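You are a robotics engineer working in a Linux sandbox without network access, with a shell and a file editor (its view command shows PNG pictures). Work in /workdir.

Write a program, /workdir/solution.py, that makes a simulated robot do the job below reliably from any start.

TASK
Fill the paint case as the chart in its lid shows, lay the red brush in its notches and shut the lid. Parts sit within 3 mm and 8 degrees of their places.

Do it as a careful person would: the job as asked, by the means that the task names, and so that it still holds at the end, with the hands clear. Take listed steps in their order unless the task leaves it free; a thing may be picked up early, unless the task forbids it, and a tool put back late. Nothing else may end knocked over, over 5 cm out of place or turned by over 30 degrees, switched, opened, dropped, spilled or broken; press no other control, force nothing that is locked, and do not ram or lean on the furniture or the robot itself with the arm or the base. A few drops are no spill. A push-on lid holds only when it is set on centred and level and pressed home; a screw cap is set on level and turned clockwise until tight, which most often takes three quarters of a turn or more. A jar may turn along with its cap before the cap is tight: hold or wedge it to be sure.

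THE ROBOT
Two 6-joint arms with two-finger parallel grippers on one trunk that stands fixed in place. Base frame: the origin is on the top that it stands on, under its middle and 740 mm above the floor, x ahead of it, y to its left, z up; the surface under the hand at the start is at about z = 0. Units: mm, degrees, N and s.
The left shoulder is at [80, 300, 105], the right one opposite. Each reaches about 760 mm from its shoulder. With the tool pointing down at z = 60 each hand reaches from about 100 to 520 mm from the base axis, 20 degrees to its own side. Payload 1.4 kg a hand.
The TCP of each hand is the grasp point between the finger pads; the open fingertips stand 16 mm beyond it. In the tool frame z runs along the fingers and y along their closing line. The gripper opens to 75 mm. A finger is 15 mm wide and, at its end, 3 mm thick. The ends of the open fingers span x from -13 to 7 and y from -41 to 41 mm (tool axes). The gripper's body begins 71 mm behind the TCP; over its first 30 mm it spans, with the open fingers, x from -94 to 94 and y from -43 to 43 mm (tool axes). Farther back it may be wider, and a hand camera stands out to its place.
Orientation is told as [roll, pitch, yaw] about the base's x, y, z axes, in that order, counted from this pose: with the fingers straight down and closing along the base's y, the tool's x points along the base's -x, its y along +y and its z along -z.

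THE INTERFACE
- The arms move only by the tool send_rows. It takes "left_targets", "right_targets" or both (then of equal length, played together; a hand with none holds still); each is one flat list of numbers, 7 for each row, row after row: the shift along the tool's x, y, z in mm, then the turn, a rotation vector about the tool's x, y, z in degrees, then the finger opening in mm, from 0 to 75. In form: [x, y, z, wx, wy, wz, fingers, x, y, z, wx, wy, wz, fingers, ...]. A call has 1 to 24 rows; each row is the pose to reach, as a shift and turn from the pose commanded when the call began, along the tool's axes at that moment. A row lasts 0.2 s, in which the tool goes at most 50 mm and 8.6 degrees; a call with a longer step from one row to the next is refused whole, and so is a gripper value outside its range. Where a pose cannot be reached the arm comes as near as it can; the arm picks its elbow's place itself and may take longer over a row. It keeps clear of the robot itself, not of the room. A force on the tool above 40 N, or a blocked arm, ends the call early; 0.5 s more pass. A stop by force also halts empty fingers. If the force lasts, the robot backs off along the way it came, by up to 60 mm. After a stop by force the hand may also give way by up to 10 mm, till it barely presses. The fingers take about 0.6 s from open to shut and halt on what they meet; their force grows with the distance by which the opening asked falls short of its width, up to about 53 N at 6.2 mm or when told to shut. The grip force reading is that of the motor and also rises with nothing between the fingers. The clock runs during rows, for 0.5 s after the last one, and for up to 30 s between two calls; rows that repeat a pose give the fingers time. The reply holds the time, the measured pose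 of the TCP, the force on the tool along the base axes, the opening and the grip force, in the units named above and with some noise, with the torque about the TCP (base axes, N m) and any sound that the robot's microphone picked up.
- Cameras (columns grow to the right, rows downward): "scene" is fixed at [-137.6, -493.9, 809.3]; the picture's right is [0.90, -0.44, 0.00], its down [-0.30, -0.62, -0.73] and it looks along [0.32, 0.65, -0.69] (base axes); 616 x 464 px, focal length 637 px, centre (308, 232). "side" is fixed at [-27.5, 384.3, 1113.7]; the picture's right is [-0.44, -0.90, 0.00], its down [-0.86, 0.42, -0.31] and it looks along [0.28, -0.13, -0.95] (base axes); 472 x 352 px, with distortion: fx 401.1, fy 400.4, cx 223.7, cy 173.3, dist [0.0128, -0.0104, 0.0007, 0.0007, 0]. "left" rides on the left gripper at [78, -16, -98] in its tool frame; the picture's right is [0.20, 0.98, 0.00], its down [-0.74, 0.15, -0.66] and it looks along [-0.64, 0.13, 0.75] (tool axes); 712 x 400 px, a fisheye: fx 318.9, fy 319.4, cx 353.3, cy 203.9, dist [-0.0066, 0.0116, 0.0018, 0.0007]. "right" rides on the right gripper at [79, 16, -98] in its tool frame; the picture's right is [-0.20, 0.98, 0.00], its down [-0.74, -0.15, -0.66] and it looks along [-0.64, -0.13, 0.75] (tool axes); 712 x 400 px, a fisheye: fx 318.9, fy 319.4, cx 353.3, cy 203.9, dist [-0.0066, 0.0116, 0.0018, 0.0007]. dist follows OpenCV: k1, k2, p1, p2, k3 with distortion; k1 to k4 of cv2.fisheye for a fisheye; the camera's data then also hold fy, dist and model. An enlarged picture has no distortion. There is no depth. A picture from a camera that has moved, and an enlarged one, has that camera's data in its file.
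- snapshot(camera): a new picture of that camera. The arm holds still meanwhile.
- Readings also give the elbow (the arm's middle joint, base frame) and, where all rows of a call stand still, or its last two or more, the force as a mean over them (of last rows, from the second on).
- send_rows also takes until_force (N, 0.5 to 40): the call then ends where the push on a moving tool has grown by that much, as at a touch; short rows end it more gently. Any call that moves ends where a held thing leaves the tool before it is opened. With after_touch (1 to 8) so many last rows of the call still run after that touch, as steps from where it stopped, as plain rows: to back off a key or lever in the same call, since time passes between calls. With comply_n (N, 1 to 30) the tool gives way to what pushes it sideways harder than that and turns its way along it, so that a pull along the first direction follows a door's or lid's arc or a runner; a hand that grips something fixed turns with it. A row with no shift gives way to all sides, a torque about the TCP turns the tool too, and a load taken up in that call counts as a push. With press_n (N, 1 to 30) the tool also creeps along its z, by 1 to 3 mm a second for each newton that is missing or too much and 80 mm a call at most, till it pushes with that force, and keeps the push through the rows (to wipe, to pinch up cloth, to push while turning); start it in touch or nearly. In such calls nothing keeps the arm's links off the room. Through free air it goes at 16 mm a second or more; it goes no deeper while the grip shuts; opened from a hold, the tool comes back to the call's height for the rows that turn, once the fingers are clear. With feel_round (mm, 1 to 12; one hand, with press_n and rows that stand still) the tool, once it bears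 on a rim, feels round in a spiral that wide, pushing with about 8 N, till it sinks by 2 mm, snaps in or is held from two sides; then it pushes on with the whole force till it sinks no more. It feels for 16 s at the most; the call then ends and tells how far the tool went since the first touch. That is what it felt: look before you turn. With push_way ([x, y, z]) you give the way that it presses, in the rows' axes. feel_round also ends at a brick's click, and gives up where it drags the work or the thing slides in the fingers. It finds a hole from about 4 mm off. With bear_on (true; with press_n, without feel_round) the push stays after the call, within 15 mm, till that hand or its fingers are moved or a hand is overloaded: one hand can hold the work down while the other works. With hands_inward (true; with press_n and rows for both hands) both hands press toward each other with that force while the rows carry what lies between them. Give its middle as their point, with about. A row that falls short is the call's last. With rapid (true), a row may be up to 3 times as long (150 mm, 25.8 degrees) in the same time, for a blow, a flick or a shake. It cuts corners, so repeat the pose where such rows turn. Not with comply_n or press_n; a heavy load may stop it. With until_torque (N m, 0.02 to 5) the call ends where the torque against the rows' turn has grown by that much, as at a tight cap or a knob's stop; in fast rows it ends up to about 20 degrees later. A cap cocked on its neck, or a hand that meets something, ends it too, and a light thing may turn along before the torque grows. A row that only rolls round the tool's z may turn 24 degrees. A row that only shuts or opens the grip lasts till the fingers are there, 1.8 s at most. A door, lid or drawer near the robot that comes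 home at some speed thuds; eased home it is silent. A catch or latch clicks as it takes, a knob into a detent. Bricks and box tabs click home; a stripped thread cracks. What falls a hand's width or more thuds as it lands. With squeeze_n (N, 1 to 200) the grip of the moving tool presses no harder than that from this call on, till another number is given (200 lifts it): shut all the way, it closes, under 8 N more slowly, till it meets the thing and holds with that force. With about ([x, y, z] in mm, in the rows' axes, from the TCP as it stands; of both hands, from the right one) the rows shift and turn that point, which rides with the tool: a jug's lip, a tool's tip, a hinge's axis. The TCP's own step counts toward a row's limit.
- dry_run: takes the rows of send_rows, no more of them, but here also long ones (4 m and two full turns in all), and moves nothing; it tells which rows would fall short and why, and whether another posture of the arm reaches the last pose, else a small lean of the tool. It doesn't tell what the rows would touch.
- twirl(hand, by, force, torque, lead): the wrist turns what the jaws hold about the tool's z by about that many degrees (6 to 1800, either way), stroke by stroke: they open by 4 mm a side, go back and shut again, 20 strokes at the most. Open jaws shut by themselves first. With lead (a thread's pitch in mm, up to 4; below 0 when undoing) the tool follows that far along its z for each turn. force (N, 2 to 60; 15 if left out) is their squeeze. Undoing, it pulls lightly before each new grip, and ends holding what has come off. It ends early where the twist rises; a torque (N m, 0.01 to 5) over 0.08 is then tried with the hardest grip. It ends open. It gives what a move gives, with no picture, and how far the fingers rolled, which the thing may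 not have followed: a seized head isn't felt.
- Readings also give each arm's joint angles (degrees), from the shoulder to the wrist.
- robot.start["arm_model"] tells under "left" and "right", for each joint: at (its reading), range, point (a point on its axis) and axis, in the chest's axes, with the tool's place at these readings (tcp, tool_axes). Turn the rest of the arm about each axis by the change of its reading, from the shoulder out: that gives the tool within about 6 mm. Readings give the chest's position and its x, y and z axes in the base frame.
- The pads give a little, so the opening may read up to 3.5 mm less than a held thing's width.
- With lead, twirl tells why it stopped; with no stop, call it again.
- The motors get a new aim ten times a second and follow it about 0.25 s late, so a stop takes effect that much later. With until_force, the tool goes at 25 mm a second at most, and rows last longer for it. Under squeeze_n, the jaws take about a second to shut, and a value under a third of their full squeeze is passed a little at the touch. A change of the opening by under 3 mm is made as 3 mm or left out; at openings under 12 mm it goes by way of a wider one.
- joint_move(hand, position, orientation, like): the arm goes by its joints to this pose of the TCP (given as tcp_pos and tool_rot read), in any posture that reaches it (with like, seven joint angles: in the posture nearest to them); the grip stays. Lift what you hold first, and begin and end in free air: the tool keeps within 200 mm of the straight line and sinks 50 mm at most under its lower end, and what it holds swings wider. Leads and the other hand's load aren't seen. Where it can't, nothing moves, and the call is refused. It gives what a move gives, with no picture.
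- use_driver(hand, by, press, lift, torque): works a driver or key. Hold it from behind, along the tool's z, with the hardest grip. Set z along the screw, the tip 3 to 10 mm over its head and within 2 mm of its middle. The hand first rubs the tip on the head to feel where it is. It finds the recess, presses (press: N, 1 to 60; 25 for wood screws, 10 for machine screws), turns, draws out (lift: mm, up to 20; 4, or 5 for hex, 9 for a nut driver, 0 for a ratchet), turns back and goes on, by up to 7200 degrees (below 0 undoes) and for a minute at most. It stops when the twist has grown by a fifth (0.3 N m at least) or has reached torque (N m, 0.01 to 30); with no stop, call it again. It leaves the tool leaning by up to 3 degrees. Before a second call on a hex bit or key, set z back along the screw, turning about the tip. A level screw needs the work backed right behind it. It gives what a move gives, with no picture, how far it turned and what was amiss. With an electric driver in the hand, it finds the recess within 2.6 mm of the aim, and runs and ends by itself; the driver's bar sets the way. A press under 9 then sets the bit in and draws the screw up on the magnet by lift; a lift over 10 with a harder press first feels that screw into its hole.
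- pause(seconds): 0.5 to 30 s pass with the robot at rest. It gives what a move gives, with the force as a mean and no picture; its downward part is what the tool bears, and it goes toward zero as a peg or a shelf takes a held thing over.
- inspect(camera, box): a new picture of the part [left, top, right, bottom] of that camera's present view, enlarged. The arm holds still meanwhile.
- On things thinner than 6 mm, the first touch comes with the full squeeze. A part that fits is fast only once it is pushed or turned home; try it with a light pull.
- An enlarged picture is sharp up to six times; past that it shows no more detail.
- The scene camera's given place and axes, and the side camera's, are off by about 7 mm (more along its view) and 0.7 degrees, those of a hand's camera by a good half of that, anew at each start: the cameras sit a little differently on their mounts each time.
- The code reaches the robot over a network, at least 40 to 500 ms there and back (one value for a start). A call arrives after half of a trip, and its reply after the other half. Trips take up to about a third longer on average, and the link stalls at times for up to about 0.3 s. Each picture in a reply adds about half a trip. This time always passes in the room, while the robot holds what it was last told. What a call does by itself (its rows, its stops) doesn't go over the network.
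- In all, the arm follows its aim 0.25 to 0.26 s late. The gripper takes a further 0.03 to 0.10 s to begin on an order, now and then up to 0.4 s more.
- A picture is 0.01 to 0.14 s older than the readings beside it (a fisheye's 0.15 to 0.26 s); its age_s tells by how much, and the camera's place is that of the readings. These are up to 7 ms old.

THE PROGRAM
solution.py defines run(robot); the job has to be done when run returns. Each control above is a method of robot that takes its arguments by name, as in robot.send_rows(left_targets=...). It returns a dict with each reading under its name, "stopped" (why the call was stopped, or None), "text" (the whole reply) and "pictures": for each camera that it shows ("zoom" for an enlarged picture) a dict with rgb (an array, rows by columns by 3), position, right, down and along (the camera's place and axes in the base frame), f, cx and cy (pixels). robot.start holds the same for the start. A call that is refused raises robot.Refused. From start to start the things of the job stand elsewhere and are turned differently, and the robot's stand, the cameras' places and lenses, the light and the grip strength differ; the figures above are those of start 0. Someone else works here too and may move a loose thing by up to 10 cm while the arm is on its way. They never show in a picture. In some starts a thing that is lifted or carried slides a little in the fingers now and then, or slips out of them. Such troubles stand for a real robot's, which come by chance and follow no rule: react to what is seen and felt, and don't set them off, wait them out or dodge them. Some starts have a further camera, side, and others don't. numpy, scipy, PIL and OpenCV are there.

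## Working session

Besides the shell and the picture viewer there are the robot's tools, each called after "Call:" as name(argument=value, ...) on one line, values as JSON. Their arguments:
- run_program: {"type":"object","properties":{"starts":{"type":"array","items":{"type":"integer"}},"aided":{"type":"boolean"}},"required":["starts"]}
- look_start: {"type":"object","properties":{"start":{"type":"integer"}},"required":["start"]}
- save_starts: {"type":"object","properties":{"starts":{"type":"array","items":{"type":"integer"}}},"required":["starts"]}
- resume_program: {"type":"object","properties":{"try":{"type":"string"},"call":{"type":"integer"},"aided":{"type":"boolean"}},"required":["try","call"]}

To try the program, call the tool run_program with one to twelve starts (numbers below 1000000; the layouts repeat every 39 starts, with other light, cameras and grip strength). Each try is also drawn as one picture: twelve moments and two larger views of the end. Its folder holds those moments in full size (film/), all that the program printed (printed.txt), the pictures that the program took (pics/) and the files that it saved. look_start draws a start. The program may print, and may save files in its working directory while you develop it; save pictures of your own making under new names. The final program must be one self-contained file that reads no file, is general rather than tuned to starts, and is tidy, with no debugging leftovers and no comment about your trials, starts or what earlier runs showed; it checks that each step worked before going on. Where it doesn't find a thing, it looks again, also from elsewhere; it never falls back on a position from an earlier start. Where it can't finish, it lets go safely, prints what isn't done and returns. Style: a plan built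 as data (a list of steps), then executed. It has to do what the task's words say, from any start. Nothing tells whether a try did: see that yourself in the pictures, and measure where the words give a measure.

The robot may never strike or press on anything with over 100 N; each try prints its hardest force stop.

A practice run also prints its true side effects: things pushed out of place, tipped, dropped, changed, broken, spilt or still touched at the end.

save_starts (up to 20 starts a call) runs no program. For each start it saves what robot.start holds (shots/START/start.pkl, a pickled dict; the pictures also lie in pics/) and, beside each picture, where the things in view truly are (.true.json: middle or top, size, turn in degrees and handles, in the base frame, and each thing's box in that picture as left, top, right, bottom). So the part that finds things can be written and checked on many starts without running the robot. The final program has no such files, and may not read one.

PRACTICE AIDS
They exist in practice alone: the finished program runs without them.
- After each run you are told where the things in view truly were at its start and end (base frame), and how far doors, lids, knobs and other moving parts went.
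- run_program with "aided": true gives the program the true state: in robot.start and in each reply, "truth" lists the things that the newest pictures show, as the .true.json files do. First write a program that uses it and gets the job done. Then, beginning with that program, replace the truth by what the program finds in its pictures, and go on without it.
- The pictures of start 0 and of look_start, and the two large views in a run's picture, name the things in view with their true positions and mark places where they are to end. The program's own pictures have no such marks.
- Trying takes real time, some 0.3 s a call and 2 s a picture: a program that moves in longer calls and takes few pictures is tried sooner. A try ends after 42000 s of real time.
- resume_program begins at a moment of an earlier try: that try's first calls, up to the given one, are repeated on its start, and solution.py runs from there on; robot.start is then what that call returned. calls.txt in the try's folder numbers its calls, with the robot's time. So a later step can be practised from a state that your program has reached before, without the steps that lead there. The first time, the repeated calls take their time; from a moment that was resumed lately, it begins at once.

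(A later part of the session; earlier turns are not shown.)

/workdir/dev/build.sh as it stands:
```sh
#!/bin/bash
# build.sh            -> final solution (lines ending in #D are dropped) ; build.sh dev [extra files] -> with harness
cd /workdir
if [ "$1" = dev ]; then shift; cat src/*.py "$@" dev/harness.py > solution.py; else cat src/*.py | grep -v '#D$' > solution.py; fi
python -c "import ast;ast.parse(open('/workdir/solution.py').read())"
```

```bash
cd /workdir; dev/build.sh dev; cp -r src /tmp/src_041; wc -l solution.py; df -h /workdir | tail -1
```

```text
3263 solution.py
/dev/vda        252G   11G   71G  13% /
```

Call:
run_program(starts=[195,196,198,200,202,203,204,205,209,212,216,217], aided=true)

```text
start 195: the program ran to its end; ended at 1149 s after 540 calls; force stops 0; side effects: none; picture: runs/041_start195/film.png
truly, at the start (base frame, mm): paint case middle [355.0, 184.0, 9.0], turned -176.0 degrees; paint pan middle [292.0, -125.0, 8.0], turned 15.0 degrees; paint pan middle [248.0, 35.0, 8.0], turned 87.0 degrees; paint pan middle [218.0, 352.0, 8.0], turned 11.0 degrees; paint pan middle [152.0, 100.0, 8.0], turned -29.0 degrees; paint pan middle [297.0, 405.0, 8.0], turned -96.0 degrees; paint pan middle [297.0, 313.0, 8.0], turned -7.0 degrees; paint pan middle [266.0, 557.0, 8.0], turned 51.0 degrees; paint pan middle [413.0, -33.0, 8.0], turned -74.0 degrees; paint pan middle [230.0, -91.0, 8.0], turned 142.0 degrees; paint pan middle [408.0, -165.0, 8.0], turned -97.0 degrees; paint pan middle [257.0, 463.0, 8.0], turned -90.0 degrees; paint pan middle [203.0, 581.0, 8.0], turned -109.0 degrees; watercolour brush middle [319.0, 0.0, 18.0], turned -114.0 degrees; paint case lid middle [364.0, 61.0, 84.0],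 turned to 112.0 degrees (shut 0.0, open 112.0); leaflet middle [561.0, 501.0, 133.0], turned -91.0 degrees
truly, at the end (base frame, mm): paint case middle [355.0, 185.0, 9.0], turned -176.0 degrees; paint pan middle [445.0, 152.0, 14.0], turned 5.0 degrees; paint pan middle [410.0, 149.0, 14.0], turned -176.0 degrees; paint pan middle [375.0, 146.0, 14.0], turned 4.0 degrees; paint pan middle [340.0, 144.0, 14.0], turned 4.0 degrees; paint pan middle [305.0, 141.0, 14.0], turned -176.0 degrees; paint pan middle [270.0, 139.0, 14.0], turned 4.0 degrees; paint pan middle [441.0, 207.0, 14.0], turned 4.0 degrees; paint pan middle [406.0, 204.0, 14.0], turned -177.0 degrees; paint pan middle [371.0, 202.0, 14.0], turned -176.0 degrees; paint pan middle [336.0, 200.0, 14.0], turned -176.0 degrees; paint pan middle [301.0, 197.0, 14.0], turned -176.0 degrees; paint pan middle [266.0, 195.0, 14.0], turned -176.0 degrees; watercolour brush middle [351.0, 245.0, 15.0], turned -176.0 degrees; paint case lid middle [354.0, 187.0, 25.0], turned to -0.0 degrees (shut 0.0, open 112.0); brush rest middle [324.0, -3.0, 10.0], turned -115.0 degrees
truly, parts that move: paint case lid turns from 0 (shut) to 112 (open) degrees: 112 at the start, -0 to 112 on the way, -0 at the end
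The case is filled, the brush laid in and the lid shut.
calls 541 pics 201 clock 1148.5 real 1596 robot 1064

start 196: the program ran to its end; ended at 1270 s after 607 calls; force stops 0; side effects: none; picture: runs/041_start196/film.png
truly, at the start (base frame, mm): paint case middle [400.0, -42.0, 9.0], turned -178.0 degrees; paint pan middle [182.0, -235.0, 8.0], turned 7.0 degrees; paint pan middle [293.0, -192.0, 8.0], turned -52.0 degrees; paint pan middle [199.0, 85.0, 8.0], turned -19.0 degrees; paint pan middle [527.0, -381.0, 8.0], turned 87.0 degrees; paint pan middle [292.0, 364.0, 8.0], turned -22.0 degrees; paint pan middle [370.0, 220.0, 8.0], turned 38.0 degrees; paint pan middle [187.0, 182.0, 8.0], turned -179.0 degrees; paint pan middle [497.0, -289.0, 8.0], turned 39.0 degrees; paint pan middle [507.0, -207.0, 8.0], turned -28.0 degrees; paint pan middle [316.0, -282.0, 8.0], turned -24.0 degrees; paint pan middle [287.0, 154.0, 8.0], turned 31.0 degrees; paint pan middle [337.0, 286.0, 8.0], turned -172.0 degrees; watercolour brush middle [422.0, -267.0, 18.0], turned -103.0 degrees; brush rest middle [422.0, -267.0, 10.0], turned -103.0 degrees; paint case lid middle [404.0, -165.0, 84.0], turned to 112.0 degrees (shut 0.0, open 112.0)
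truly, at the end (base frame, mm): paint case middle [399.0, -42.0, 9.0], turned -178.0 degrees; paint pan middle [488.0, -79.0, 14.0], turned 3.0 degrees; paint pan middle [453.0, -80.0, 14.0], turned 2.0 degrees; paint pan middle [418.0, -81.0, 14.0], turned 2.0 degrees; paint pan middle [383.0, -82.0, 14.0], turned 2.0 degrees; paint pan middle [348.0, -84.0, 14.0], turned 2.0 degrees; paint pan middle [314.0, -85.0, 14.0], turned 2.0 degrees; paint pan middle [486.0, -23.0, 14.0], turned -178.0 degrees; paint pan middle [452.0, -24.0, 14.0], turned 2.0 degrees; paint pan middle [417.0, -25.0, 14.0], turned -178.0 degrees; paint pan middle [381.0, -26.0, 14.0], turned 2.0 degrees; paint pan middle [346.0, -27.0, 14.0], turned 2.0 degrees; paint pan middle [311.0, -29.0, 14.0], turned -178.0 degrees; watercolour brush middle [398.0, 17.0, 15.0], turned -179.0 degrees; brush rest middle [422.0, -267.0, 10.0], turned -102.0 degrees; leaflet middle [580.0, 279.0, 133.0], turned -90.0 degrees
truly, parts that move: paint case lid turns from 0 (shut) to 112 (open) degrees: 112 at the start, -0 to 112 on the way, -0 at the end
fill well 4 of the back row: the pan was not where it had been
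The case is filled, the brush laid in and the lid shut.
calls 608 pics 227 clock 1270.1 real 1708 robot 1134

start 198: the program ran to its end; ended at 1042 s after 592 calls; force stops 0; side effects: none; picture: runs/041_start198/film.png
truly, at the start (base frame, mm): paint case middle [343.0, 74.0, 9.0], turned -91.0 degrees; paint pan middle [524.0, 55.0, 8.0], turned -150.0 degrees; paint pan middle [207.0, 175.0, 8.0], turned -108.0 degrees; paint pan middle [310.0, 330.0, 8.0], turned -165.0 degrees; paint pan middle [106.0, -95.0, 8.0], turned 93.0 degrees; paint pan middle [281.0, 271.0, 8.0], turned -130.0 degrees; paint pan middle [500.0, -62.0, 8.0], turned -108.0 degrees; paint pan middle [153.0, 258.0, 8.0], turned 52.0 degrees; paint pan middle [186.0, -248.0, 8.0], turned 154.0 degrees; paint pan middle [315.0, -329.0, 8.0], turned 156.0 degrees; paint pan middle [584.0, -86.0, 8.0], turned 177.0 degrees; paint pan middle [225.0, 430.0, 8.0], turned -103.0 degrees; paint pan middle [398.0, 256.0, 8.0], turned -145.0 degrees; watercolour brush middle [411.0, -145.0, 18.0], turned -95.0 degrees; brush rest middle [411.0, -145.0, 10.0], turned -95.0 degrees; leaflet middle [591.0, 381.0, 133.0], turned -83.0 degrees
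truly, at the end (base frame, mm): paint case middle [342.0, 74.0, 9.0], turned -91.0 degrees; paint pan middle [384.0, 160.0, 14.0], turned 89.0 degrees; paint pan middle [384.0, 126.0, 14.0], turned -91.0 degrees; paint pan middle [383.0, 91.0, 14.0], turned 89.0 degrees; paint pan middle [382.0, 56.0, 14.0], turned 89.0 degrees; paint pan middle [381.0, 21.0, 14.0], turned 89.0 degrees; paint pan middle [380.0, -15.0, 14.0], turned -91.0 degrees; paint pan middle [328.0, 162.0, 14.0], turned 89.0 degrees; paint pan middle [327.0, 127.0, 14.0], turned -91.0 degrees; paint pan middle [327.0, 92.0, 14.0], turned -91.0 degrees; paint pan middle [326.0, 57.0, 14.0], turned -92.0 degrees; paint pan middle [325.0, 22.0, 14.0], turned -91.0 degrees; paint pan middle [324.0, -13.0, 14.0], turned 89.0 degrees; watercolour brush middle [284.0, 76.0, 15.0], turned -91.0 degrees; brush rest middle [412.0, -145.0, 10.0], turned -95.0 degrees; leaflet middle [591.0, 381.0, 133.0], turned -83.0 degrees
truly, parts that move: paint case lid turns from 0 (shut) to 112 (open) degrees: 112 at the start, -0 to 112 on the way, -0 at the end
fill well 2 of the back row: the pan was not where it had been
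The case is filled, the brush laid in and the lid shut.
calls 593 pics 217 clock 1042.5 real 1536 robot 975

start 200: the program ran to its end; ended at 1087 s after 613 calls; force stops 0; side effects: none; picture: runs/041_start200/film.png
truly, at the start (base frame, mm): paint case middle [367.0, 138.0, 9.0], turned 8.0 degrees; paint pan middle [289.0, -135.0, 8.0], turned 173.0 degrees; paint pan middle [87.0, -133.0, 8.0], turned -99.0 degrees; paint pan middle [174.0, 109.0, 8.0], turned 129.0 degrees; paint pan middle [459.0, -182.0, 8.0], turned 80.0 degrees; paint pan middle [375.0, 348.0, 8.0], turned -80.0 degrees; paint pan middle [163.0, 234.0, 8.0], turned 34.0 degrees; paint pan middle [265.0, -15.0, 8.0], turned -84.0 degrees; paint pan middle [273.0, -218.0, 8.0], turned -14.0 degrees; paint pan middle [199.0, -104.0, 8.0], turned -175.0 degrees; paint pan middle [348.0, 451.0, 8.0], turned -113.0 degrees; paint pan middle [101.0, 469.0, 8.0], turned 84.0 degrees; watercolour brush middle [380.0, -123.0, 18.0], turned -77.0 degrees; paint case lid middle [349.0, 260.0, 84.0], turned to 112.0 degrees (shut 0.0, open 112.0); brush rest middle [380.0, -123.0, 10.0], turned -77.0 degrees; leaflet middle [608.0, 479.0, 133.0], turned -93.0 degrees
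truly, at the end (base frame, mm): paint case middle [370.0, 138.0, 9.0], turned 6.0 degrees; paint pan middle [279.0, 168.0, 14.0], turned -174.0 degrees; paint pan middle [314.0, 172.0, 14.0], turned 6.0 degrees; paint pan middle [349.0, 176.0, 14.0], turned -174.0 degrees; paint pan middle [384.0, 180.0, 14.0], turned 6.0 degrees; paint pan middle [418.0, 184.0, 14.0], turned 6.0 degrees; paint pan middle [453.0, 188.0, 14.0], turned 6.0 degrees; paint pan middle [285.0, 113.0, 14.0], turned 6.0 degrees; paint pan middle [320.0, 117.0, 14.0], turned 6.0 degrees; paint pan middle [354.0, 121.0, 14.0], turned 6.0 degrees; paint pan middle [390.0, 125.0, 14.0], turned 6.0 degrees; paint pan middle [424.0, 128.0, 14.0], turned -174.0 degrees; paint pan middle [459.0, 132.0, 14.0], turned 7.0 degrees; watercolour brush middle [376.0, 79.0, 15.0], turned 5.0 degrees; brush rest middle [380.0, -123.0, 10.0], turned -77.0 degrees; paint case lid middle [371.0, 135.0, 25.0], turned to -0.0 degrees (shut 0.0, open 112.0)
truly, parts that move: paint case lid turns from 0 (shut) to 112 (open) degrees: 112 at the start, -0 to 112 on the way, -0 at the end
fetch out pans from behind the lid: the lid is not between the fingers
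lay the brush in its notches: the brush does not lie right in its notches
The case is filled, the brush laid in and the lid shut.
calls 614 pics 224 clock 1086.9 real 1590 robot 1009

start 202: the program ran to its end; ended at 1365 s after 736 calls; force stops 0; side effects: none; picture: runs/041_start202/film.png
truly, at the start (base frame, mm): paint case middle [440.0, -37.0, 9.0], turned 149.0 degrees; paint pan middle [126.0, -22.0, 8.0], turned -103.0 degrees; paint pan middle [541.0, -216.0, 8.0], turned -179.0 degrees; paint pan middle [344.0, 382.0, 8.0], turned 122.0 degrees; paint pan middle [344.0, -341.0, 8.0], turned -120.0 degrees; paint pan middle [113.0, 78.0, 8.0], turned -115.0 degrees; paint pan middle [190.0, 37.0, 8.0], turned 174.0 degrees; paint pan middle [343.0, 183.0, 8.0], turned -121.0 degrees; paint pan middle [157.0, -292.0, 8.0], turned -44.0 degrees; paint pan middle [214.0, -343.0, 8.0], turned -170.0 degrees; paint pan middle [361.0, -244.0, 8.0], turned -63.0 degrees; paint pan middle [232.0, 262.0, 8.0], turned -161.0 degrees; paint pan middle [410.0, 165.0, 8.0], turned 76.0 degrees; watercolour brush middle [451.0, -272.0, 18.0], turned -100.0 degrees; brush rest middle [451.0, -272.0, 10.0], turned -100.0 degrees; leaflet middle [559.0, 325.0, 133.0], turned -90.0 degrees
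truly, at the end (base frame, mm): paint case middle [440.0, -36.0, 9.0], turned 149.0 degrees; paint pan middle [494.0, -116.0, 14.0], turned 148.0 degrees; paint pan middle [464.0, -97.0, 14.0], turned 148.0 degrees; paint pan middle [434.0, -79.0, 14.0], turned 149.0 degrees; paint pan middle [404.0, -61.0, 14.0], turned 148.0 degrees; paint pan middle [374.0, -43.0, 14.0], turned 149.0 degrees; paint pan middle [344.0, -25.0, 14.0], turned -32.0 degrees; paint pan middle [523.0, -68.0, 14.0], turned 149.0 degrees; paint pan middle [493.0, -49.0, 14.0], turned 149.0 degrees; paint pan middle [463.0, -32.0, 14.0], turned -31.0 degrees; paint pan middle [433.0, -13.0, 14.0], turned -31.0 degrees; paint pan middle [404.0, 5.0, 14.0], turned 149.0 degrees; watercolour brush middle [470.0, 15.0, 15.0], turned 150.0 degrees; brush rest middle [449.0, -271.0, 10.0], turned -101.0 degrees; leaflet middle [559.0, 325.0, 133.0], turned -90.0 degrees; paint case lid middle [441.0, -34.0, 25.0], turned to -0.0 degrees (shut 0.0, open 112.0)
truly, parts that move: paint case lid turns from 0 (shut) to 112 (open) degrees: 112 at the start, -0 to 112 on the way, -0 at the end
fill well 1 of the front row: the pan did not go into its well
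fill well 3 of the front row: the pan does not sit in its well
fill well 4 of the front row: the pan was not where it had been
The case is filled, the brush laid in and the lid shut.
calls 737 pics 273 clock 1365.0 real 1927 robot 1324

start 203: the program ran to its end; ended at 962 s after 506 calls; force stops 0; side effects: none; picture: runs/041_start203/film.png
truly, at the start (base frame, mm): paint case middle [345.0, -107.0, 9.0], turned -98.0 degrees; paint pan middle [546.0, -432.0, 8.0], turned 166.0 degrees; paint pan middle [197.0, -167.0, 8.0], turned -37.0 degrees; paint pan middle [436.0, 62.0, 8.0], turned 35.0 degrees; paint pan middle [575.0, -233.0, 8.0], turned -6.0 degrees; paint pan middle [365.0, 123.0, 8.0], turned 111.0 degrees; paint pan middle [108.0, 40.0, 8.0], turned -42.0 degrees; paint pan middle [86.0, 112.0, 8.0], turned -23.0 degrees; paint pan middle [211.0, -303.0, 8.0], turned 98.0 degrees; paint pan middle [435.0, -278.0, 8.0], turned -157.0 degrees; paint pan middle [308.0, -416.0, 8.0], turned -137.0 degrees; paint pan middle [283.0, 72.0, 8.0], turned -119.0 degrees; paint pan middle [210.0, 58.0, 8.0], turned 169.0 degrees; watercolour brush middle [411.0, -393.0, 18.0], turned -73.0 degrees; brush rest middle [411.0, -393.0, 10.0], turned -73.0 degrees; paint case lid middle [467.0, -125.0, 84.0], turned to 112.0 degrees (shut 0.0, open 112.0)
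truly, at the end (base frame, mm): paint case middle [345.0, -108.0, 9.0], turned -98.0 degrees; paint pan middle [397.0, -27.0, 14.0], turned -98.0 degrees; paint pan middle [392.0, -61.0, 14.0], turned 82.0 degrees; paint pan middle [387.0, -96.0, 14.0], turned -97.0 degrees; paint pan middle [382.0, -130.0, 14.0], turned -98.0 degrees; paint pan middle [377.0, -166.0, 14.0], turned 82.0 degrees; paint pan middle [372.0, -200.0, 14.0], turned -98.0 degrees; paint pan middle [341.0, -19.0, 14.0], turned -98.0 degrees; paint pan middle [336.0, -54.0, 14.0], turned -98.0 degrees; paint pan middle [331.0, -88.0, 14.0], turned -98.0 degrees; paint pan middle [326.0, -123.0, 14.0], turned -98.0 degrees; paint pan middle [322.0, -158.0, 14.0], turned -98.0 degrees; paint pan middle [317.0, -192.0, 14.0], turned -98.0 degrees; watercolour brush middle [285.0, -100.0, 15.0], turned -98.0 degrees; brush rest middle [411.0, -393.0, 10.0], turned -73.0 degrees; paint case lid middle [342.0, -107.0, 25.0], turned to -0.0 degrees (shut 0.0, open 112.0)
truly, parts that move: paint case lid turns from 0 (shut) to 112 (open) degrees: 112 at the start, -0 to 112 on the way, -0 at the end
fill well 3 of the back row: the pan was not where it had been
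fill well 3 of the back row: the pan was not where it had been
fill well 5 of the back row: the pan was not where it had been
fill well 6 of the back row: the pan does not sit in its well
The case is filled, the brush laid in and the lid shut.
calls 507 pics 204 clock 961.7 real 1366 robot 904

start 204: the program ran to its end; ended at 1172 s after 680 calls; force stops 0; side effects: none; picture: runs/041_start204/film.png
truly, at the start (base frame, mm): paint case middle [362.0, -108.0, 9.0], turned -91.0 degrees; paint pan middle [562.0, -318.0, 8.0], turned 177.0 degrees; paint pan middle [340.0, -507.0, 8.0], turned 101.0 degrees; paint pan middle [90.0, 6.0, 8.0], turned 73.0 degrees; paint pan middle [198.0, -285.0, 8.0], turned -55.0 degrees; paint pan middle [188.0, -66.0, 8.0], turned 48.0 degrees; paint pan middle [191.0, 174.0, 8.0], turned -151.0 degrees; paint pan middle [332.0, 240.0, 8.0], turned 48.0 degrees; paint pan middle [192.0, -467.0, 8.0], turned -38.0 degrees; paint pan middle [186.0, -134.0, 8.0], turned 177.0 degrees; paint pan middle [270.0, 84.0, 8.0], turned 36.0 degrees; paint pan middle [420.0, 71.0, 8.0], turned -168.0 degrees; watercolour brush middle [389.0, -341.0, 18.0], turned -83.0 degrees; brush rest middle [389.0, -341.0, 10.0], turned -83.0 degrees; paint case lid middle [485.0, -111.0, 84.0], turned to 112.0 degrees (shut 0.0, open 112.0); leaflet middle [593.0, 201.0, 133.0], turned -89.0 degrees
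truly, at the end (base frame, mm): paint case middle [362.0, -109.0, 9.0], turned -91.0 degrees; paint pan middle [404.0, -22.0, 14.0], turned -91.0 degrees; paint pan middle [403.0, -57.0, 14.0], turned -91.0 degrees; paint pan middle [402.0, -92.0, 14.0], turned 89.0 degrees; paint pan middle [401.0, -127.0, 14.0], turned 88.0 degrees; paint pan middle [401.0, -162.0, 14.0], turned 89.0 degrees; paint pan middle [400.0, -197.0, 14.0], turned -91.0 degrees; paint pan middle [347.0, -21.0, 14.0], turned -91.0 degrees; paint pan middle [347.0, -56.0, 14.0], turned 89.0 degrees; paint pan middle [346.0, -91.0, 14.0], turned -91.0 degrees; paint pan middle [345.0, -125.0, 14.0], turned 89.0 degrees; paint pan middle [344.0, -161.0, 14.0], turned 89.0 degrees; paint pan middle [344.0, -196.0, 14.0], turned -91.0 degrees; watercolour brush middle [303.0, -107.0, 15.0], turned -91.0 degrees; brush rest middle [388.0, -341.0, 10.0], turned -83.0 degrees; leaflet middle [593.0, 201.0, 133.0], turned -89.0 degrees
truly, parts that move: paint case lid turns from 0 (shut) to 112 (open) degrees: 112 at the start, -0 to 112 on the way, -0 at the end
fill well 6 of the back row: the pan does not sit in its well
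fill well 2 of the front row: the pan was not where it had been
fill well 3 of the front row: the pan did not go into its well
fill well 4 of the front row: the pan does not sit in its well
The case is filled, the brush laid in and the lid shut.
calls 681 pics 263 clock 1172.2 real 1740 robot 1189

start 205: the program ran to its end; ended at 994 s after 523 calls; force stops 0; side effects: none; picture: runs/041_start205/film.png
truly, at the start (base frame, mm): paint case middle [298.0, 160.0, 9.0], turned -90.0 degrees; paint pan middle [153.0, 115.0, 8.0], turned -27.0 degrees; paint pan middle [105.0, -64.0, 8.0], turned 171.0 degrees; paint pan middle [352.0, 388.0, 8.0], turned 128.0 degrees; paint pan middle [537.0, -22.0, 8.0], turned -75.0 degrees; paint pan middle [290.0, 338.0, 8.0], turned -135.0 degrees; paint pan middle [147.0, 443.0, 8.0], turned -91.0 degrees; paint pan middle [442.0, 391.0, 8.0], turned -176.0 degrees; paint pan middle [540.0, -86.0, 8.0], turned 14.0 degrees; paint pan middle [243.0, -67.0, 8.0], turned -102.0 degrees; paint pan middle [230.0, -228.0, 8.0], turned -153.0 degrees; paint pan middle [441.0, 273.0, 8.0], turned 44.0 degrees; paint pan middle [331.0, 571.0, 8.0], turned -4.0 degrees; watercolour brush middle [379.0, -118.0, 18.0], turned -88.0 degrees; paint case lid middle [421.0, 161.0, 84.0], turned to 112.0 degrees (shut 0.0, open 112.0); brush rest middle [379.0, -118.0, 10.0], turned -88.0 degrees
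truly, at the end (base frame, mm): paint case middle [297.0, 160.0, 9.0], turned -90.0 degrees; paint pan middle [337.0, 247.0, 14.0], turned 90.0 degrees; paint pan middle [337.0, 213.0, 14.0], turned 90.0 degrees; paint pan middle [337.0, 177.0, 14.0], turned 90.0 degrees; paint pan middle [337.0, 143.0, 14.0], turned 90.0 degrees; paint pan middle [337.0, 108.0, 14.0], turned 90.0 degrees; paint pan middle [338.0, 72.0, 14.0], turned 91.0 degrees; paint pan middle [281.0, 248.0, 14.0], turned 90.0 degrees; paint pan middle [281.0, 212.0, 14.0], turned 91.0 degrees; paint pan middle [281.0, 177.0, 14.0], turned -90.0 degrees; paint pan middle [281.0, 142.0, 14.0], turned 90.0 degrees; paint pan middle [282.0, 107.0, 14.0], turned 90.0 degrees; paint pan middle [281.0, 72.0, 14.0], turned -90.0 degrees; watercolour brush middle [239.0, 160.0, 15.0], turned -89.0 degrees; paint case lid middle [295.0, 160.0, 25.0], turned to -0.0 degrees (shut 0.0, open 112.0); brush rest middle [378.0, -118.0, 10.0], turned -90.0 degrees
truly, parts that move: paint case lid turns from 0 (shut) to 112 (open) degrees: 112 at the start, -0 to 112 on the way, -0 at the end
The case is filled, the brush laid in and the lid shut.
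calls 524 pics 191 clock 994.3 real 1392 robot 915

start 209: the program ran to its end; ended at 1101 s after 559 calls; force stops 0; side effects: none; picture: runs/041_start209/film.png
truly, at the start (base frame, mm): paint case middle [294.0, -176.0, 9.0], turned -90.0 degrees; paint pan middle [314.0, -479.0, 8.0], turned -28.0 degrees; paint pan middle [421.0, -234.0, 8.0], turned -11.0 degrees; paint pan middle [202.0, 53.0, 8.0], turned -112.0 degrees; paint pan middle [229.0, -536.0, 8.0], turned -82.0 degrees; paint pan middle [315.0, 36.0, 8.0], turned -111.0 degrees; paint pan middle [162.0, -82.0, 8.0], turned -146.0 degrees; paint pan middle [378.0, 41.0, 8.0], turned -44.0 degrees; paint pan middle [143.0, -361.0, 8.0], turned -108.0 degrees; paint pan middle [100.0, -164.0, 8.0], turned -56.0 degrees; paint pan middle [323.0, -326.0, 8.0], turned -90.0 degrees; paint pan middle [115.0, 99.0, 8.0], turned -139.0 degrees; paint pan middle [253.0, 163.0, 8.0], turned -71.0 degrees; watercolour brush middle [385.0, -415.0, 18.0], turned -90.0 degrees; paint case lid middle [417.0, -177.0, 84.0], turned to 112.0 degrees (shut 0.0, open 112.0); brush rest middle [385.0, -415.0, 10.0], turned -90.0 degrees
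truly, at the end (base frame, mm): paint case middle [294.0, -176.0, 9.0], turned -90.0 degrees; paint pan middle [334.0, -89.0, 14.0], turned 89.0 degrees; paint pan middle [334.0, -124.0, 14.0], turned 90.0 degrees; paint pan middle [334.0, -159.0, 14.0], turned -90.0 degrees; paint pan middle [334.0, -194.0, 14.0], turned 89.0 degrees; paint pan middle [334.0, -229.0, 14.0], turned -90.0 degrees; paint pan middle [333.0, -264.0, 14.0], turned 90.0 degrees; paint pan middle [278.0, -89.0, 14.0], turned -90.0 degrees; paint pan middle [278.0, -124.0, 14.0], turned -90.0 degrees; paint pan middle [278.0, -159.0, 14.0], turned 90.0 degrees; paint pan middle [278.0, -194.0, 14.0], turned 90.0 degrees; paint pan middle [277.0, -229.0, 14.0], turned 90.0 degrees; paint pan middle [278.0, -264.0, 14.0], turned 90.0 degrees; watercolour brush middle [235.0, -176.0, 15.0], turned -90.0 degrees; brush rest middle [385.0, -415.0, 10.0], turned -90.0 degrees; paint case lid middle [291.0, -176.0, 25.0], turned to -0.0 degrees (shut 0.0, open 112.0)
truly, parts that move: paint case lid turns from 0 (shut) to 112 (open) degrees: 112 at the start, -0 to 112 on the way, -0 at the end
fill well 4 of the back row: the pan was not where it had been
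The case is filled, the brush laid in and the lid shut.
calls 560 pics 206 clock 1101.2 real 1567 robot 1088

start 212: the program ran to its end; ended at 1417 s after 761 calls; force stops 0; side effects: none; picture: runs/041_start212/film.png
truly, at the start (base frame, mm): paint case middle [521.0, -66.0, 9.0], turned -179.0 degrees; paint pan middle [306.0, -413.0, 8.0], turned 115.0 degrees; paint pan middle [165.0, -267.0, 8.0], turned -139.0 degrees; paint pan middle [136.0, -12.0, 8.0], turned 12.0 degrees; paint pan middle [159.0, -433.0, 8.0], turned -1.0 degrees; paint pan middle [346.0, 163.0, 8.0], turned -51.0 degrees; paint pan middle [149.0, 75.0, 8.0], turned -55.0 degrees; paint pan middle [325.0, 278.0, 8.0], turned 50.0 degrees; paint pan middle [245.0, 95.0, 8.0], turned -19.0 degrees; paint pan middle [485.0, -286.0, 8.0], turned -68.0 degrees; paint pan middle [314.0, -50.0, 8.0], turned 6.0 degrees; paint pan middle [448.0, 118.0, 8.0], turned 142.0 degrees; paint pan middle [279.0, 189.0, 8.0], turned -172.0 degrees; watercolour brush middle [386.0, -255.0, 18.0], turned -66.0 degrees; brush rest middle [386.0, -255.0, 10.0], turned -66.0 degrees; paint case lid middle [523.0, -190.0, 84.0], turned to 112.0 degrees (shut 0.0, open 112.0)
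truly, at the end (base frame, mm): paint case middle [521.0, -68.0, 9.0], turned -179.0 degrees; paint pan middle [609.0, -106.0, 14.0], turned -180.0 degrees; paint pan middle [574.0, -107.0, 14.0], turned 1.0 degrees; paint pan middle [539.0, -108.0, 14.0], turned -179.0 degrees; paint pan middle [504.0, -108.0, 14.0], turned 1.0 degrees; paint pan middle [469.0, -109.0, 14.0], turned -179.0 degrees; paint pan middle [434.0, -109.0, 14.0], turned -179.0 degrees; paint pan middle [608.0, -51.0, 14.0], turned -179.0 degrees; paint pan middle [573.0, -51.0, 14.0], turned 1.0 degrees; paint pan middle [538.0, -51.0, 14.0], turned 1.0 degrees; paint pan middle [503.0, -52.0, 14.0], turned 1.0 degrees; paint pan middle [468.0, -53.0, 14.0], turned -179.0 degrees; paint pan middle [433.0, -53.0, 14.0], turned -179.0 degrees; watercolour brush middle [519.0, -8.0, 15.0], turned -178.0 degrees; brush rest middle [386.0, -255.0, 10.0], turned -66.0 degrees; leaflet middle [613.0, 335.0, 133.0], turned -90.0 degrees
truly, parts that move: paint case lid turns from 0 (shut) to 112 (open) degrees: 112 at the start, -0 to 112 on the way, -0 at the end
fill well 1 of the front row: the pan was not where it had been
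fill well 4 of the front row: the pan was not where it had been
lay the brush in its notches: the brush does not lie right in its notches
lay the brush in its notches: the brush does not lie right in its notches
lay the brush in its notches: the brush does not lie right in its notches
lay the brush in its notches: the brush does not lie right in its notches
The case is filled, the brush laid in and the lid shut.
calls 762 pics 278 clock 1416.5 real 1907 robot 1274

start 216: the program ran to its end; ended at 1179 s after 600 calls; force stops 0; side effects: none; picture: runs/041_start216/film.png
truly, at the start (base frame, mm): paint case middle [442.0, -56.0, 9.0], turned 6.0 degrees; paint pan middle [165.0, -107.0, 8.0], turned 127.0 degrees; paint pan middle [274.0, -93.0, 8.0], turned -119.0 degrees; paint pan middle [199.0, 45.0, 8.0], turned -86.0 degrees; paint pan middle [210.0, -313.0, 8.0], turned -81.0 degrees; paint pan middle [255.0, 229.0, 8.0], turned -119.0 degrees; paint pan middle [295.0, 158.0, 8.0], turned 18.0 degrees; paint pan middle [160.0, 312.0, 8.0], turned -40.0 degrees; paint pan middle [294.0, 80.0, 8.0], turned -108.0 degrees; paint pan middle [473.0, -236.0, 8.0], turned -4.0 degrees; paint pan middle [345.0, -366.0, 8.0], turned 93.0 degrees; paint pan middle [348.0, 319.0, 8.0], turned -119.0 degrees; paint pan middle [396.0, 186.0, 8.0], turned 178.0 degrees; watercolour brush middle [322.0, -252.0, 18.0], turned -120.0 degrees; brush rest middle [322.0, -252.0, 10.0], turned -120.0 degrees; leaflet middle [573.0, 313.0, 133.0], turned -83.0 degrees
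truly, at the end (base frame, mm): paint case middle [442.0, -56.0, 9.0], turned 6.0 degrees; paint pan middle [351.0, -26.0, 14.0], turned 6.0 degrees; paint pan middle [386.0, -22.0, 14.0], turned -174.0 degrees; paint pan middle [421.0, -18.0, 14.0], turned -174.0 degrees; paint pan middle [456.0, -14.0, 14.0], turned 6.0 degrees; paint pan middle [490.0, -11.0, 14.0], turned -174.0 degrees; paint pan middle [526.0, -8.0, 14.0], turned 6.0 degrees; paint pan middle [357.0, -81.0, 14.0], turned 6.0 degrees; paint pan middle [392.0, -78.0, 14.0], turned -174.0 degrees; paint pan middle [427.0, -74.0, 14.0], turned 6.0 degrees; paint pan middle [461.0, -70.0, 14.0], turned -174.0 degrees; paint pan middle [496.0, -67.0, 14.0], turned 6.0 degrees; paint pan middle [531.0, -63.0, 14.0], turned 6.0 degrees; watercolour brush middle [449.0, -115.0, 15.0], turned 5.0 degrees; brush rest middle [324.0, -253.0, 10.0], turned -120.0 degrees; leaflet middle [573.0, 313.0, 133.0], turned -83.0 degrees
truly, parts that move: paint case lid turns from 0 (shut) to 112 (open) degrees: 112 at the start, -0 to 112 on the way, -0 at the end
fill well 2 of the front row: the pan was not where it had been
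fill well 3 of the front row: the pan was not where it had been
fill well 5 of the front row: the pan does not sit in its well
fill well 6 of the front row: the pan does not sit in its well
The case is filled, the brush laid in and the lid shut.
calls 601 pics 220 clock 1178.8 real 1651 robot 1093

start 217: the program ran to its end; ended at 1252 s after 681 calls; force stops 0; side effects: none; picture: runs/041_start217/film.png
truly, at the start (base frame, mm): paint case middle [502.0, -42.0, 9.0], turned 167.0 degrees; paint pan middle [300.0, -336.0, 8.0], turned 168.0 degrees; paint pan middle [239.0, -135.0, 8.0], turned -141.0 degrees; paint pan middle [199.0, -39.0, 8.0], turned 73.0 degrees; paint pan middle [231.0, -344.0, 8.0], turned -73.0 degrees; paint pan middle [395.0, 237.0, 8.0], turned -46.0 degrees; paint pan middle [160.0, 17.0, 8.0], turned 168.0 degrees; paint pan middle [54.0, 75.0, 8.0], turned 58.0 degrees; paint pan middle [269.0, 91.0, 8.0], turned 124.0 degrees; paint pan middle [324.0, -229.0, 8.0], turned 133.0 degrees; paint pan middle [217.0, -263.0, 8.0], turned 71.0 degrees; paint pan middle [103.0, 163.0, 8.0], turned -103.0 degrees; paint pan middle [274.0, 35.0, 8.0], turned 128.0 degrees; watercolour brush middle [421.0, -245.0, 18.0], turned -123.0 degrees; brush rest middle [421.0, -245.0, 10.0], turned -123.0 degrees; paint case lid middle [474.0, -162.0, 84.0], turned to 112.0 degrees (shut 0.0, open 112.0)
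truly, at the end (base frame, mm): paint case middle [502.0, -42.0, 9.0], turned 167.0 degrees; paint pan middle [579.0, -102.0, 14.0], turned 167.0 degrees; paint pan middle [545.0, -93.0, 14.0], turned 167.0 degrees; paint pan middle [510.0, -86.0, 14.0], turned -13.0 degrees; paint pan middle [476.0, -78.0, 14.0], turned -13.0 degrees; paint pan middle [442.0, -69.0, 14.0], turned -13.0 degrees; paint pan middle [408.0, -61.0, 14.0], turned 167.0 degrees; paint pan middle [591.0, -47.0, 14.0], turned 167.0 degrees; paint pan middle [557.0, -39.0, 14.0], turned 167.0 degrees; paint pan middle [523.0, -31.0, 14.0], turned 167.0 degrees; paint pan middle [489.0, -23.0, 14.0], turned -13.0 degrees; paint pan middle [455.0, -15.0, 14.0], turned -14.0 degrees; paint pan middle [421.0, -6.0, 14.0], turned 167.0 degrees; watercolour brush middle [516.0, 15.0, 15.0], turned 167.0 degrees; brush rest middle [421.0, -245.0, 10.0], turned -123.0 degrees; leaflet middle [607.0, 313.0, 133.0], turned -90.0 degrees
truly, parts that move: paint case lid turns from 0 (shut) to 112 (open) degrees: 112 at the start, -0 to 112 on the way, -0 at the end
fill well 2 of the back row: the pan does not sit in its well
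fill well 2 of the front row: the pan did not go into its well
The case is filled, the brush laid in and the lid shut.
calls 682 pics 257 clock 1252.0 real 1745 robot 1192
```

```bash
cd /workdir; ls runs/041_start202 | head -20; grep -E '!!|STOP' runs/041_start202/dbg.txt | cut -c1-200; echo; grep -nE 'brush|!!' runs/041_start212/dbg.txt | tail -60 | cut -c1-220; cat dev/harness.py | head -80
```

```text
calls.txt
dbg.txt
film
film.png
log.pkl
pics
printed.txt
solution.py
[349 p134 t663]   !! Awkward the pan did not go into its well
[551 p206 t1020]    !! Setback the pan does not sit in its well
[581 p216 t1080]   !! Moved the pan was not where it had been

518:[607 p226 t1113]   pic left case ('0.92', (21, 2)) pans 0 as 0 chart 12 brush (17, 3) [ 3.   0.7 -0.2  1.9 -1.9 -0.7]
520:[607 p226 t1113]  confirm_brush left
522:[608 p227 t1113]   !! Setback the brush does not lie right in its notches
525:[608 p227 t1113]  move_aside brush(523 8 15 y-176 t0) 4.7 = Move(15.7 left w9 (7 -0 12 y-0 t30) ->(266 152 6 y69 t0))
526:[608 p227 t1113]  put_aside brush(523 8 15 y-176 t0) Move(15.7 left w9 (7 -0 12 y-0 t30) ->(266 152 6 y69 t0))
527:[608 p227 t1113]   pick brush(523 8 15 y-176 t0) Move(15.7 left w9 (7 -0 12 y-0 t30) ->(266 152 6 y69 t0))
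529:[610 p228 t1121]    pic left case ('0.87', (21, 2)) pans 0 as 0 chart 12 brush (17, 3) [ 3.   0.6 -0.2  1.9 -1.9 -0.8]
536:[626 p232 t1149]    pic left case ('0.67', (21, 2)) pans 0 as 0 chart 12 brush (2, 2) [ 3.   0.6 -0.2  1.8 -1.7 -0.9]
537:[626 p232 t1149]  move_aside brush(265 152 4 y68 t0) 13.1 
538:[626 p232 t1149]  pick brush(265 152 4 y68 t0) Move(7.1 left w9 (7 -0 13 y-0 t30) ->(528 9 15 y-177 t0))
540:[628 p233 t1153]   pic left case ('0.63', (21, 2)) pans 0 as 0 chart 12 brush (2, 2) [ 3.   0.6 -0.2  1.8 -1.6 -0.9]
545:[637 p236 t1171]    pic left case ('0.69', (21, 2)) pans 0 as 0 chart 12 brush None [ 3.   0.6 -0.2  1.8 -1.6 -0.8]
546:[639 p237 t1176]   pic left case ('0.88', (21, 2)) pans 0 as 0 chart 12 brush None [ 3.   0.6 -0.2  1.9 -1.7 -0.9]
548:[640 p238 t1176]   brush off [-1.  -0.1 31.1  0.3  0.9 -1.5] held [ 2.3 -0.1 14.7]
550:[642 p239 t1181]   brush off [-2.4 -3.5  9.9 -0.5  1.  -0.2] held [ 0.4  0.1 16.3]
552:[644 p240 t1184]   brush off [-0.2  0.4 10.3 -0.7  0.3 -0. ] held [ 0.3  0.1 16.3]
554:[649 p240 t1192]   confirm_brush left
556:[650 p241 t1192]    !! Setback the brush does not lie right in its notches
560:[650 p241 t1192] attempt lay the brush in its notches
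562:[652 p242 t1197]   pic left case ('0.88', (22, 2)) pans 0 as 0 chart 12 brush (19, 3) [ 2.9  0.6 -0.1  2.  -1.8 -0.8]
564:[652 p242 t1197]  confirm_brush left
566:[653 p243 t1197]   !! Setback the brush does not lie right in its notches
569:[653 p243 t1197]  move_aside brush(526 9 15 y-176 t0) 2.7 = Move(8.9 right w9 (8 -0 11 y-0 t40) ->(298 -199 6 y-85 t0))
570:[653 p243 t1197]  put_aside brush(526 9 15 y-176 t0) Move(8.9 right w9 (8 -0 11 y-0 t40) ->(298 -199 6 y-85 t0))
571:[653 p243 t1197]   pick brush(526 9 15 y-176 t0) Move(8.9 right w9 (8 -0 11 y-0 t40) ->(298 -199 6 y-85 t0))
574:[656 p244 t1212]     pic right case ('0.84', (21, 2)) pans 0 as 0 chart 12 brush (18, 3) [ 2.   0.6 -0.9 -3.2 -0.4  1.6]
575:[658 p245 t1216]    pic right case ('0.72', (22, 2)) pans 0 as 0 chart 12 brush (19, 3) [ 2.   0.6 -0.9 -3.2 -0.3  1.5]
582:[673 p249 t1243]    pic right case None pans 0 as 0 chart 12 brush (15, 3) [ 2.   0.6 -0.9 -3.2 -0.3  1.5]
583:[673 p249 t1243]  move_aside brush(299 -209 4 y-85 t0) 11.2 
584:[673 p249 t1243]  pick brush(299 -209 4 y-85 t0) Move(5.2 right w9 (22 -0 13 y-0 t30) ->(528 9 15 y-177 t0))
586:[675 p250 t1249]   pic right case ('0.81', (19, 2)) pans 0 as 0 chart 12 brush (18, 3) [ 1.9  0.7 -1.1 -3.3 -0.1  1.5]
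591:[683 p252 t1266]    pic right case ('0.81', (25, 2)) pans 0 as 0 chart 12 brush None [ 1.8  0.7 -1.1 -3.2 -0.1  1.5]
592:[685 p253 t1271]   pic right case ('0.74', (24, 2)) pans 0 as 0 chart 12 brush None [ 1.8  0.7 -1.1 -3.2 -0.1  1.5]
594:[686 p254 t1271]   brush off [-6.1  0.1 28.9  0.4  3.6  1. ] held [-16.    0.   24.5]
596:[688 p255 t1277]   brush off [ 3.4 -1.4 12.3  0.1 -0.8 -0.5] held [-16.1  -0.   24.6]
598:[690 p256 t1280]   brush off [ 0.4 -0.6  6.7  0.2  0.8  0.3] held [-16.1   0.1  24.3]
600:[694 p256 t1287]   confirm_brush right
602:[695 p257 t1287]    !! Setback the brush does not lie right in its notches
606:[695 p257 t1287] attempt lay the brush in its notches
608:[697 p258 t1290]   pic right case ('0.83', (23, 3)) pans 0 as 0 chart 12 brush (20, 3) [ 1.9  0.7 -1.2 -3.2 -0.3  1.4]
610:[697 p258 t1290]  confirm_brush right
612:[698 p259 t1290]   !! Setback the brush does not lie right in its notches
615:[698 p259 t1290]  move_aside brush(521 9 15 y-177 t0) -4.3 = Move(1.9 left w9 (7 -0 12 y-0 t30) ->(230 158 6 y99 t0))
616:[698 p259 t1290]  put_aside brush(521 9 15 y-177 t0) Move(1.9 left w9 (7 -0 12 y-0 t30) ->(230 158 6 y99 t0))
617:[698 p259 t1290]   pick brush(521 9 15 y-177 t0) Move(1.9 left w9 (7 -0 12 y-0 t30) ->(230 158 6 y99 t0))
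620:[701 p260 t1304]     pic left case ('0.70', (23, 3)) pans 0 as 0 chart 12 brush (19, 3) [ 3.   0.5 -0.   1.9 -1.8 -0.8]
621:[703 p261 t1308]    pic left case ('0.88', (23, 3)) pans 0 as 0 chart 12 brush (19, 3) [ 3.   0.5 -0.   2.  -1.8 -0.8]
627:[718 p265 t1333]    pic left case None pans 0 as 0 chart 12 brush (2, 2) [ 3.   0.5 -0.   2.  -1.8 -0.8]
628:[718 p265 t1333]  move_aside brush(230 160 4 y99 t0) 7.5 
629:[718 p265 t1333]  pick brush(230 160 4 y99 t0) Move(1.5 left w9 (7 -0 13 y-0 t30) ->(528 10 15 y-176 t0))
631:[720 p266 t1338]   pic left case ('0.64', (20, 3)) pans 0 as 0 chart 12 brush (2, 2) [ 3.   0.5 -0.1  1.9 -1.7 -0.8]
636:[729 p269 t1355]    pic left case ('0.70', (22, 3)) pans 0 as 0 chart 12 brush None [ 3.1  0.5 -0.1  1.9 -1.7 -0.8]
637:[731 p270 t1359]   pic left case ('0.88', (24, 3)) pans 0 as 0 chart 12 brush None [ 3.   0.5 -0.1  1.9 -1.7 -0.9]
639:[732 p271 t1359]   brush off [-0.9  1.1 32.1  0.4  0.4 -0.8] held [ 1.5 -0.1 14.8]
641:[734 p272 t1363]   brush off [-0.8 -5.1 10.1 -0.7 -0.6 -0. ] held [ 1.8 -0.2 14.5]
643:[736 p273 t1366]   brush off [-0.6 -0.2  7.1 -0.8  0.2  0.5] held [ 1.6 -0.1 14.8]
645:[740 p273 t1373]   confirm_brush left
651:[743 p275 t1377]     pic left case ('0.84', (23, 3)) pans 0 as 0 chart 12 brush (18, 2) [ 3.1  0.6 -0.   2.  -1.8 -0.9]
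652:[745 p276 t1380]    pic left case ('0.83', (22, 3)) pans 0 as 0 chart 12 brush (18, 2) [ 3.   0.7  0.   2.1 -1.9 -1. ]
658:[760 p277 t1411]   pic left case ('0.99', (23, 3)) pans 0 as 0 chart 12 brush (18, 2) [ 3.   0.7  0.   2.1 -1.9 -1. ]


# ---- development harness (not part of the solution) ----
import pickle, time, traceback, sys
np.set_printoptions(precision=1, suppress=True, linewidth=200)
class Proxy:
    def __init__(s, robot):
        s._r = robot; s.Refused = robot.Refused; s.log = []; s.npic = 0; s.t0 = time.time(); s.clock = 0; s.inside = 0
        s.start = robot.start
        if 'left' not in s.start.get('pictures', {}):
            s.start = dict(robot.send_rows(left_targets=[0, 0, 0, 0, 0, 0, 75] * 5, right_targets=[0, 0, 0, 0, 0, 0, 75] * 5)); pics = {}
            for c in ('scene', 'side', 'left', 'right'):
                with suppress(robot.Refused): pics.update(robot.snapshot(camera=c)['pictures'])
            s.start['pictures'] = pics
        s._note('start', {}, s.start)
    def _note(s, name, kw, r):
        s.log.append((name, kw, {k: ({c: {a: b for a, b in p.items() if a != 'rgb'} for c, p in v.items()} if k == 'pictures' else v) for k, v in r.items() if k != 'text' or r.get('stopped')}))
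        s.npic += bool(r.get('pictures')); s.clock = r.get('clock', s.clock)
        if r.get('truth') and r.get('pictures'): s.now = r['truth']
        if r.get('stopped'): dbg('STOP', name, r['stopped'][:200])
        for l in r.get('text', '').split('\n'):
            if 'sound' in l or 'heard' in l: dbg('SOUND', l[:150])
    def __getattr__(s, name):
        def call(**kw):
            t = time.time(); r = getattr(s._r, name)(**kw); s.inside += time.time() - t; s._note(name, kw, r); return r
        return call
PX = None; DBG = []; DEPTH = [0]
def dbg(*a):
    DBG.append('[%d p%d t%d] ' % ((len(PX.log) - 1, PX.npic - 1, PX.clock) if PX else (0, 0, 0)) + ' ' * DEPTH[0] + ' '.join(str(x) for x in a))
    if globals().get('LIVE'): print(DBG[-1])
def wrapm(cls, name, after):
    f = getattr(cls, name) if not isinstance(cls, dict) else cls[name]
    def g(*a, **k):
        r = f(*a, **k); after(r, *a, **k); return r
    if isinstance(cls, dict): cls[name] = g
    else: setattr(cls, name, g)
def short(x):
    if isinstance(x, np.ndarray) and x.shape == (4, 4): return '(%.0f %.0f %.0f y%.0f t%.0f)' % (*x[:3, 3], yaw_of(x), min(tilt_of(x), 180 - tilt_of(x)))
    if isinstance(x, Arm): return x.side
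    if isinstance(x, (Pan, Brush)): return x.NAME + short(x.pose)
    if isinstance(x, Move): return 'Move(%.1f %s w%.0f %s ->%s)' % (x.rating, x.arm.side, x.grip.width, short(x.grip.tool), short(x.goal))
    if isinstance(x, Fork): return 'Fork(%s %d,%d f%d %s>%s end %d r%.0f)' % (x.arm.side, *x.brink[:2, 3], x.flip, x.first, x.last, x.end, x.rating)
    if isinstance(x, Step): return x.name
    if isinstance(x, (int, str, bool)) or x is None: return str(x)
    if isinstance(x, float): return '%.1f' % x
    if isinstance(x, (list, tuple)): return '[%s%s]' % (' '.join(short(v) for v in x[:2]), ' +%d' % (len(x) - 2) if len(x) > 2 else '')
    return ''
def trace(cls, name):
    if name not in (cls if isinstance(cls, dict) else vars(cls)): return
    f = getattr(cls, name) if not isinstance(cls, dict) else cls[name]
    def g(*a, **k):
        dbg(name, *filter(None, [short(v) for v in (*a, *k.values())])); DEPTH[0] += 1; t = time.process_time(); n = len(DBG)
        try:
            r = f(*a, **k)
            note = ('= ' + short(r) if r is not None else '') + (' (%.0fs cpu)' % (time.process_time() - t) if time.process_time() - t > 3 and len(DBG) == n else '')
            if len(DBG) == n: DBG[-1] += ' ' + note
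            elif r is not None and short(r): dbg(note)
            return r
        except Exception as e:
            if not getattr(e, 'told', 0): dbg('!!', type(e).__name__, e); e.told = 1
            raise
        finally: DEPTH[0] -= 1
    if isinstance(cls, dict): cls[name] = g
    else: setattr(cls, name, g)
def terr(pose, name):
    T = [t for t in getattr(PX, 'now', []) if t['name'] == name]
    if pose is None or not T: return None
    t = min(T, key=lambda t: norm(pose[:2, 3] - t['centre'][:2]))
    return int(norm(pose[:2, 3] - t['centre'][:2])), int(round(wrap(yaw_of(pose) - t['yaw'], 180 if name == 'paint pan' else 360)))
def _took(r, sc, picture, arm=None):
    dbg('pic', arm.side if arm else 'fixed', 'case', None if r is None else ('%.2f' % r.share, terr(r.pose, 'paint case')), 'pans', len(sc.pans), 'as', len(sc.assignment()), 'chart', sum(map(bool, sc.swatches)), 'brush', terr(sc.brush.pose, 'watercolour brush') if sc.brush is not None else '-', arm.offsets if arm else '')
wrapm(Scene, 'take_in', _took)
for _n in ('attempt pick set_down put_aside seat_pan confirm_seat confirm_brush lay_in_notches move_aside clear_behind_lid best_hold look_round ease_lid_down take_lid turn_lid leave_lid_open steady let_go ' + globals().get('MORE', '')).split(): trace(globals(), _n)
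for _n in 'view look_again scan_fixed travel look_where_it_fell'.split(): trace(Rig, _n)
wrapm(Rig, '__init__', lambda r, rig, robot: globals().__setitem__('RIG', rig))
_run = run
def run(robot):
    global PX
    PX = Proxy(robot)
    try: _run(PX)
```

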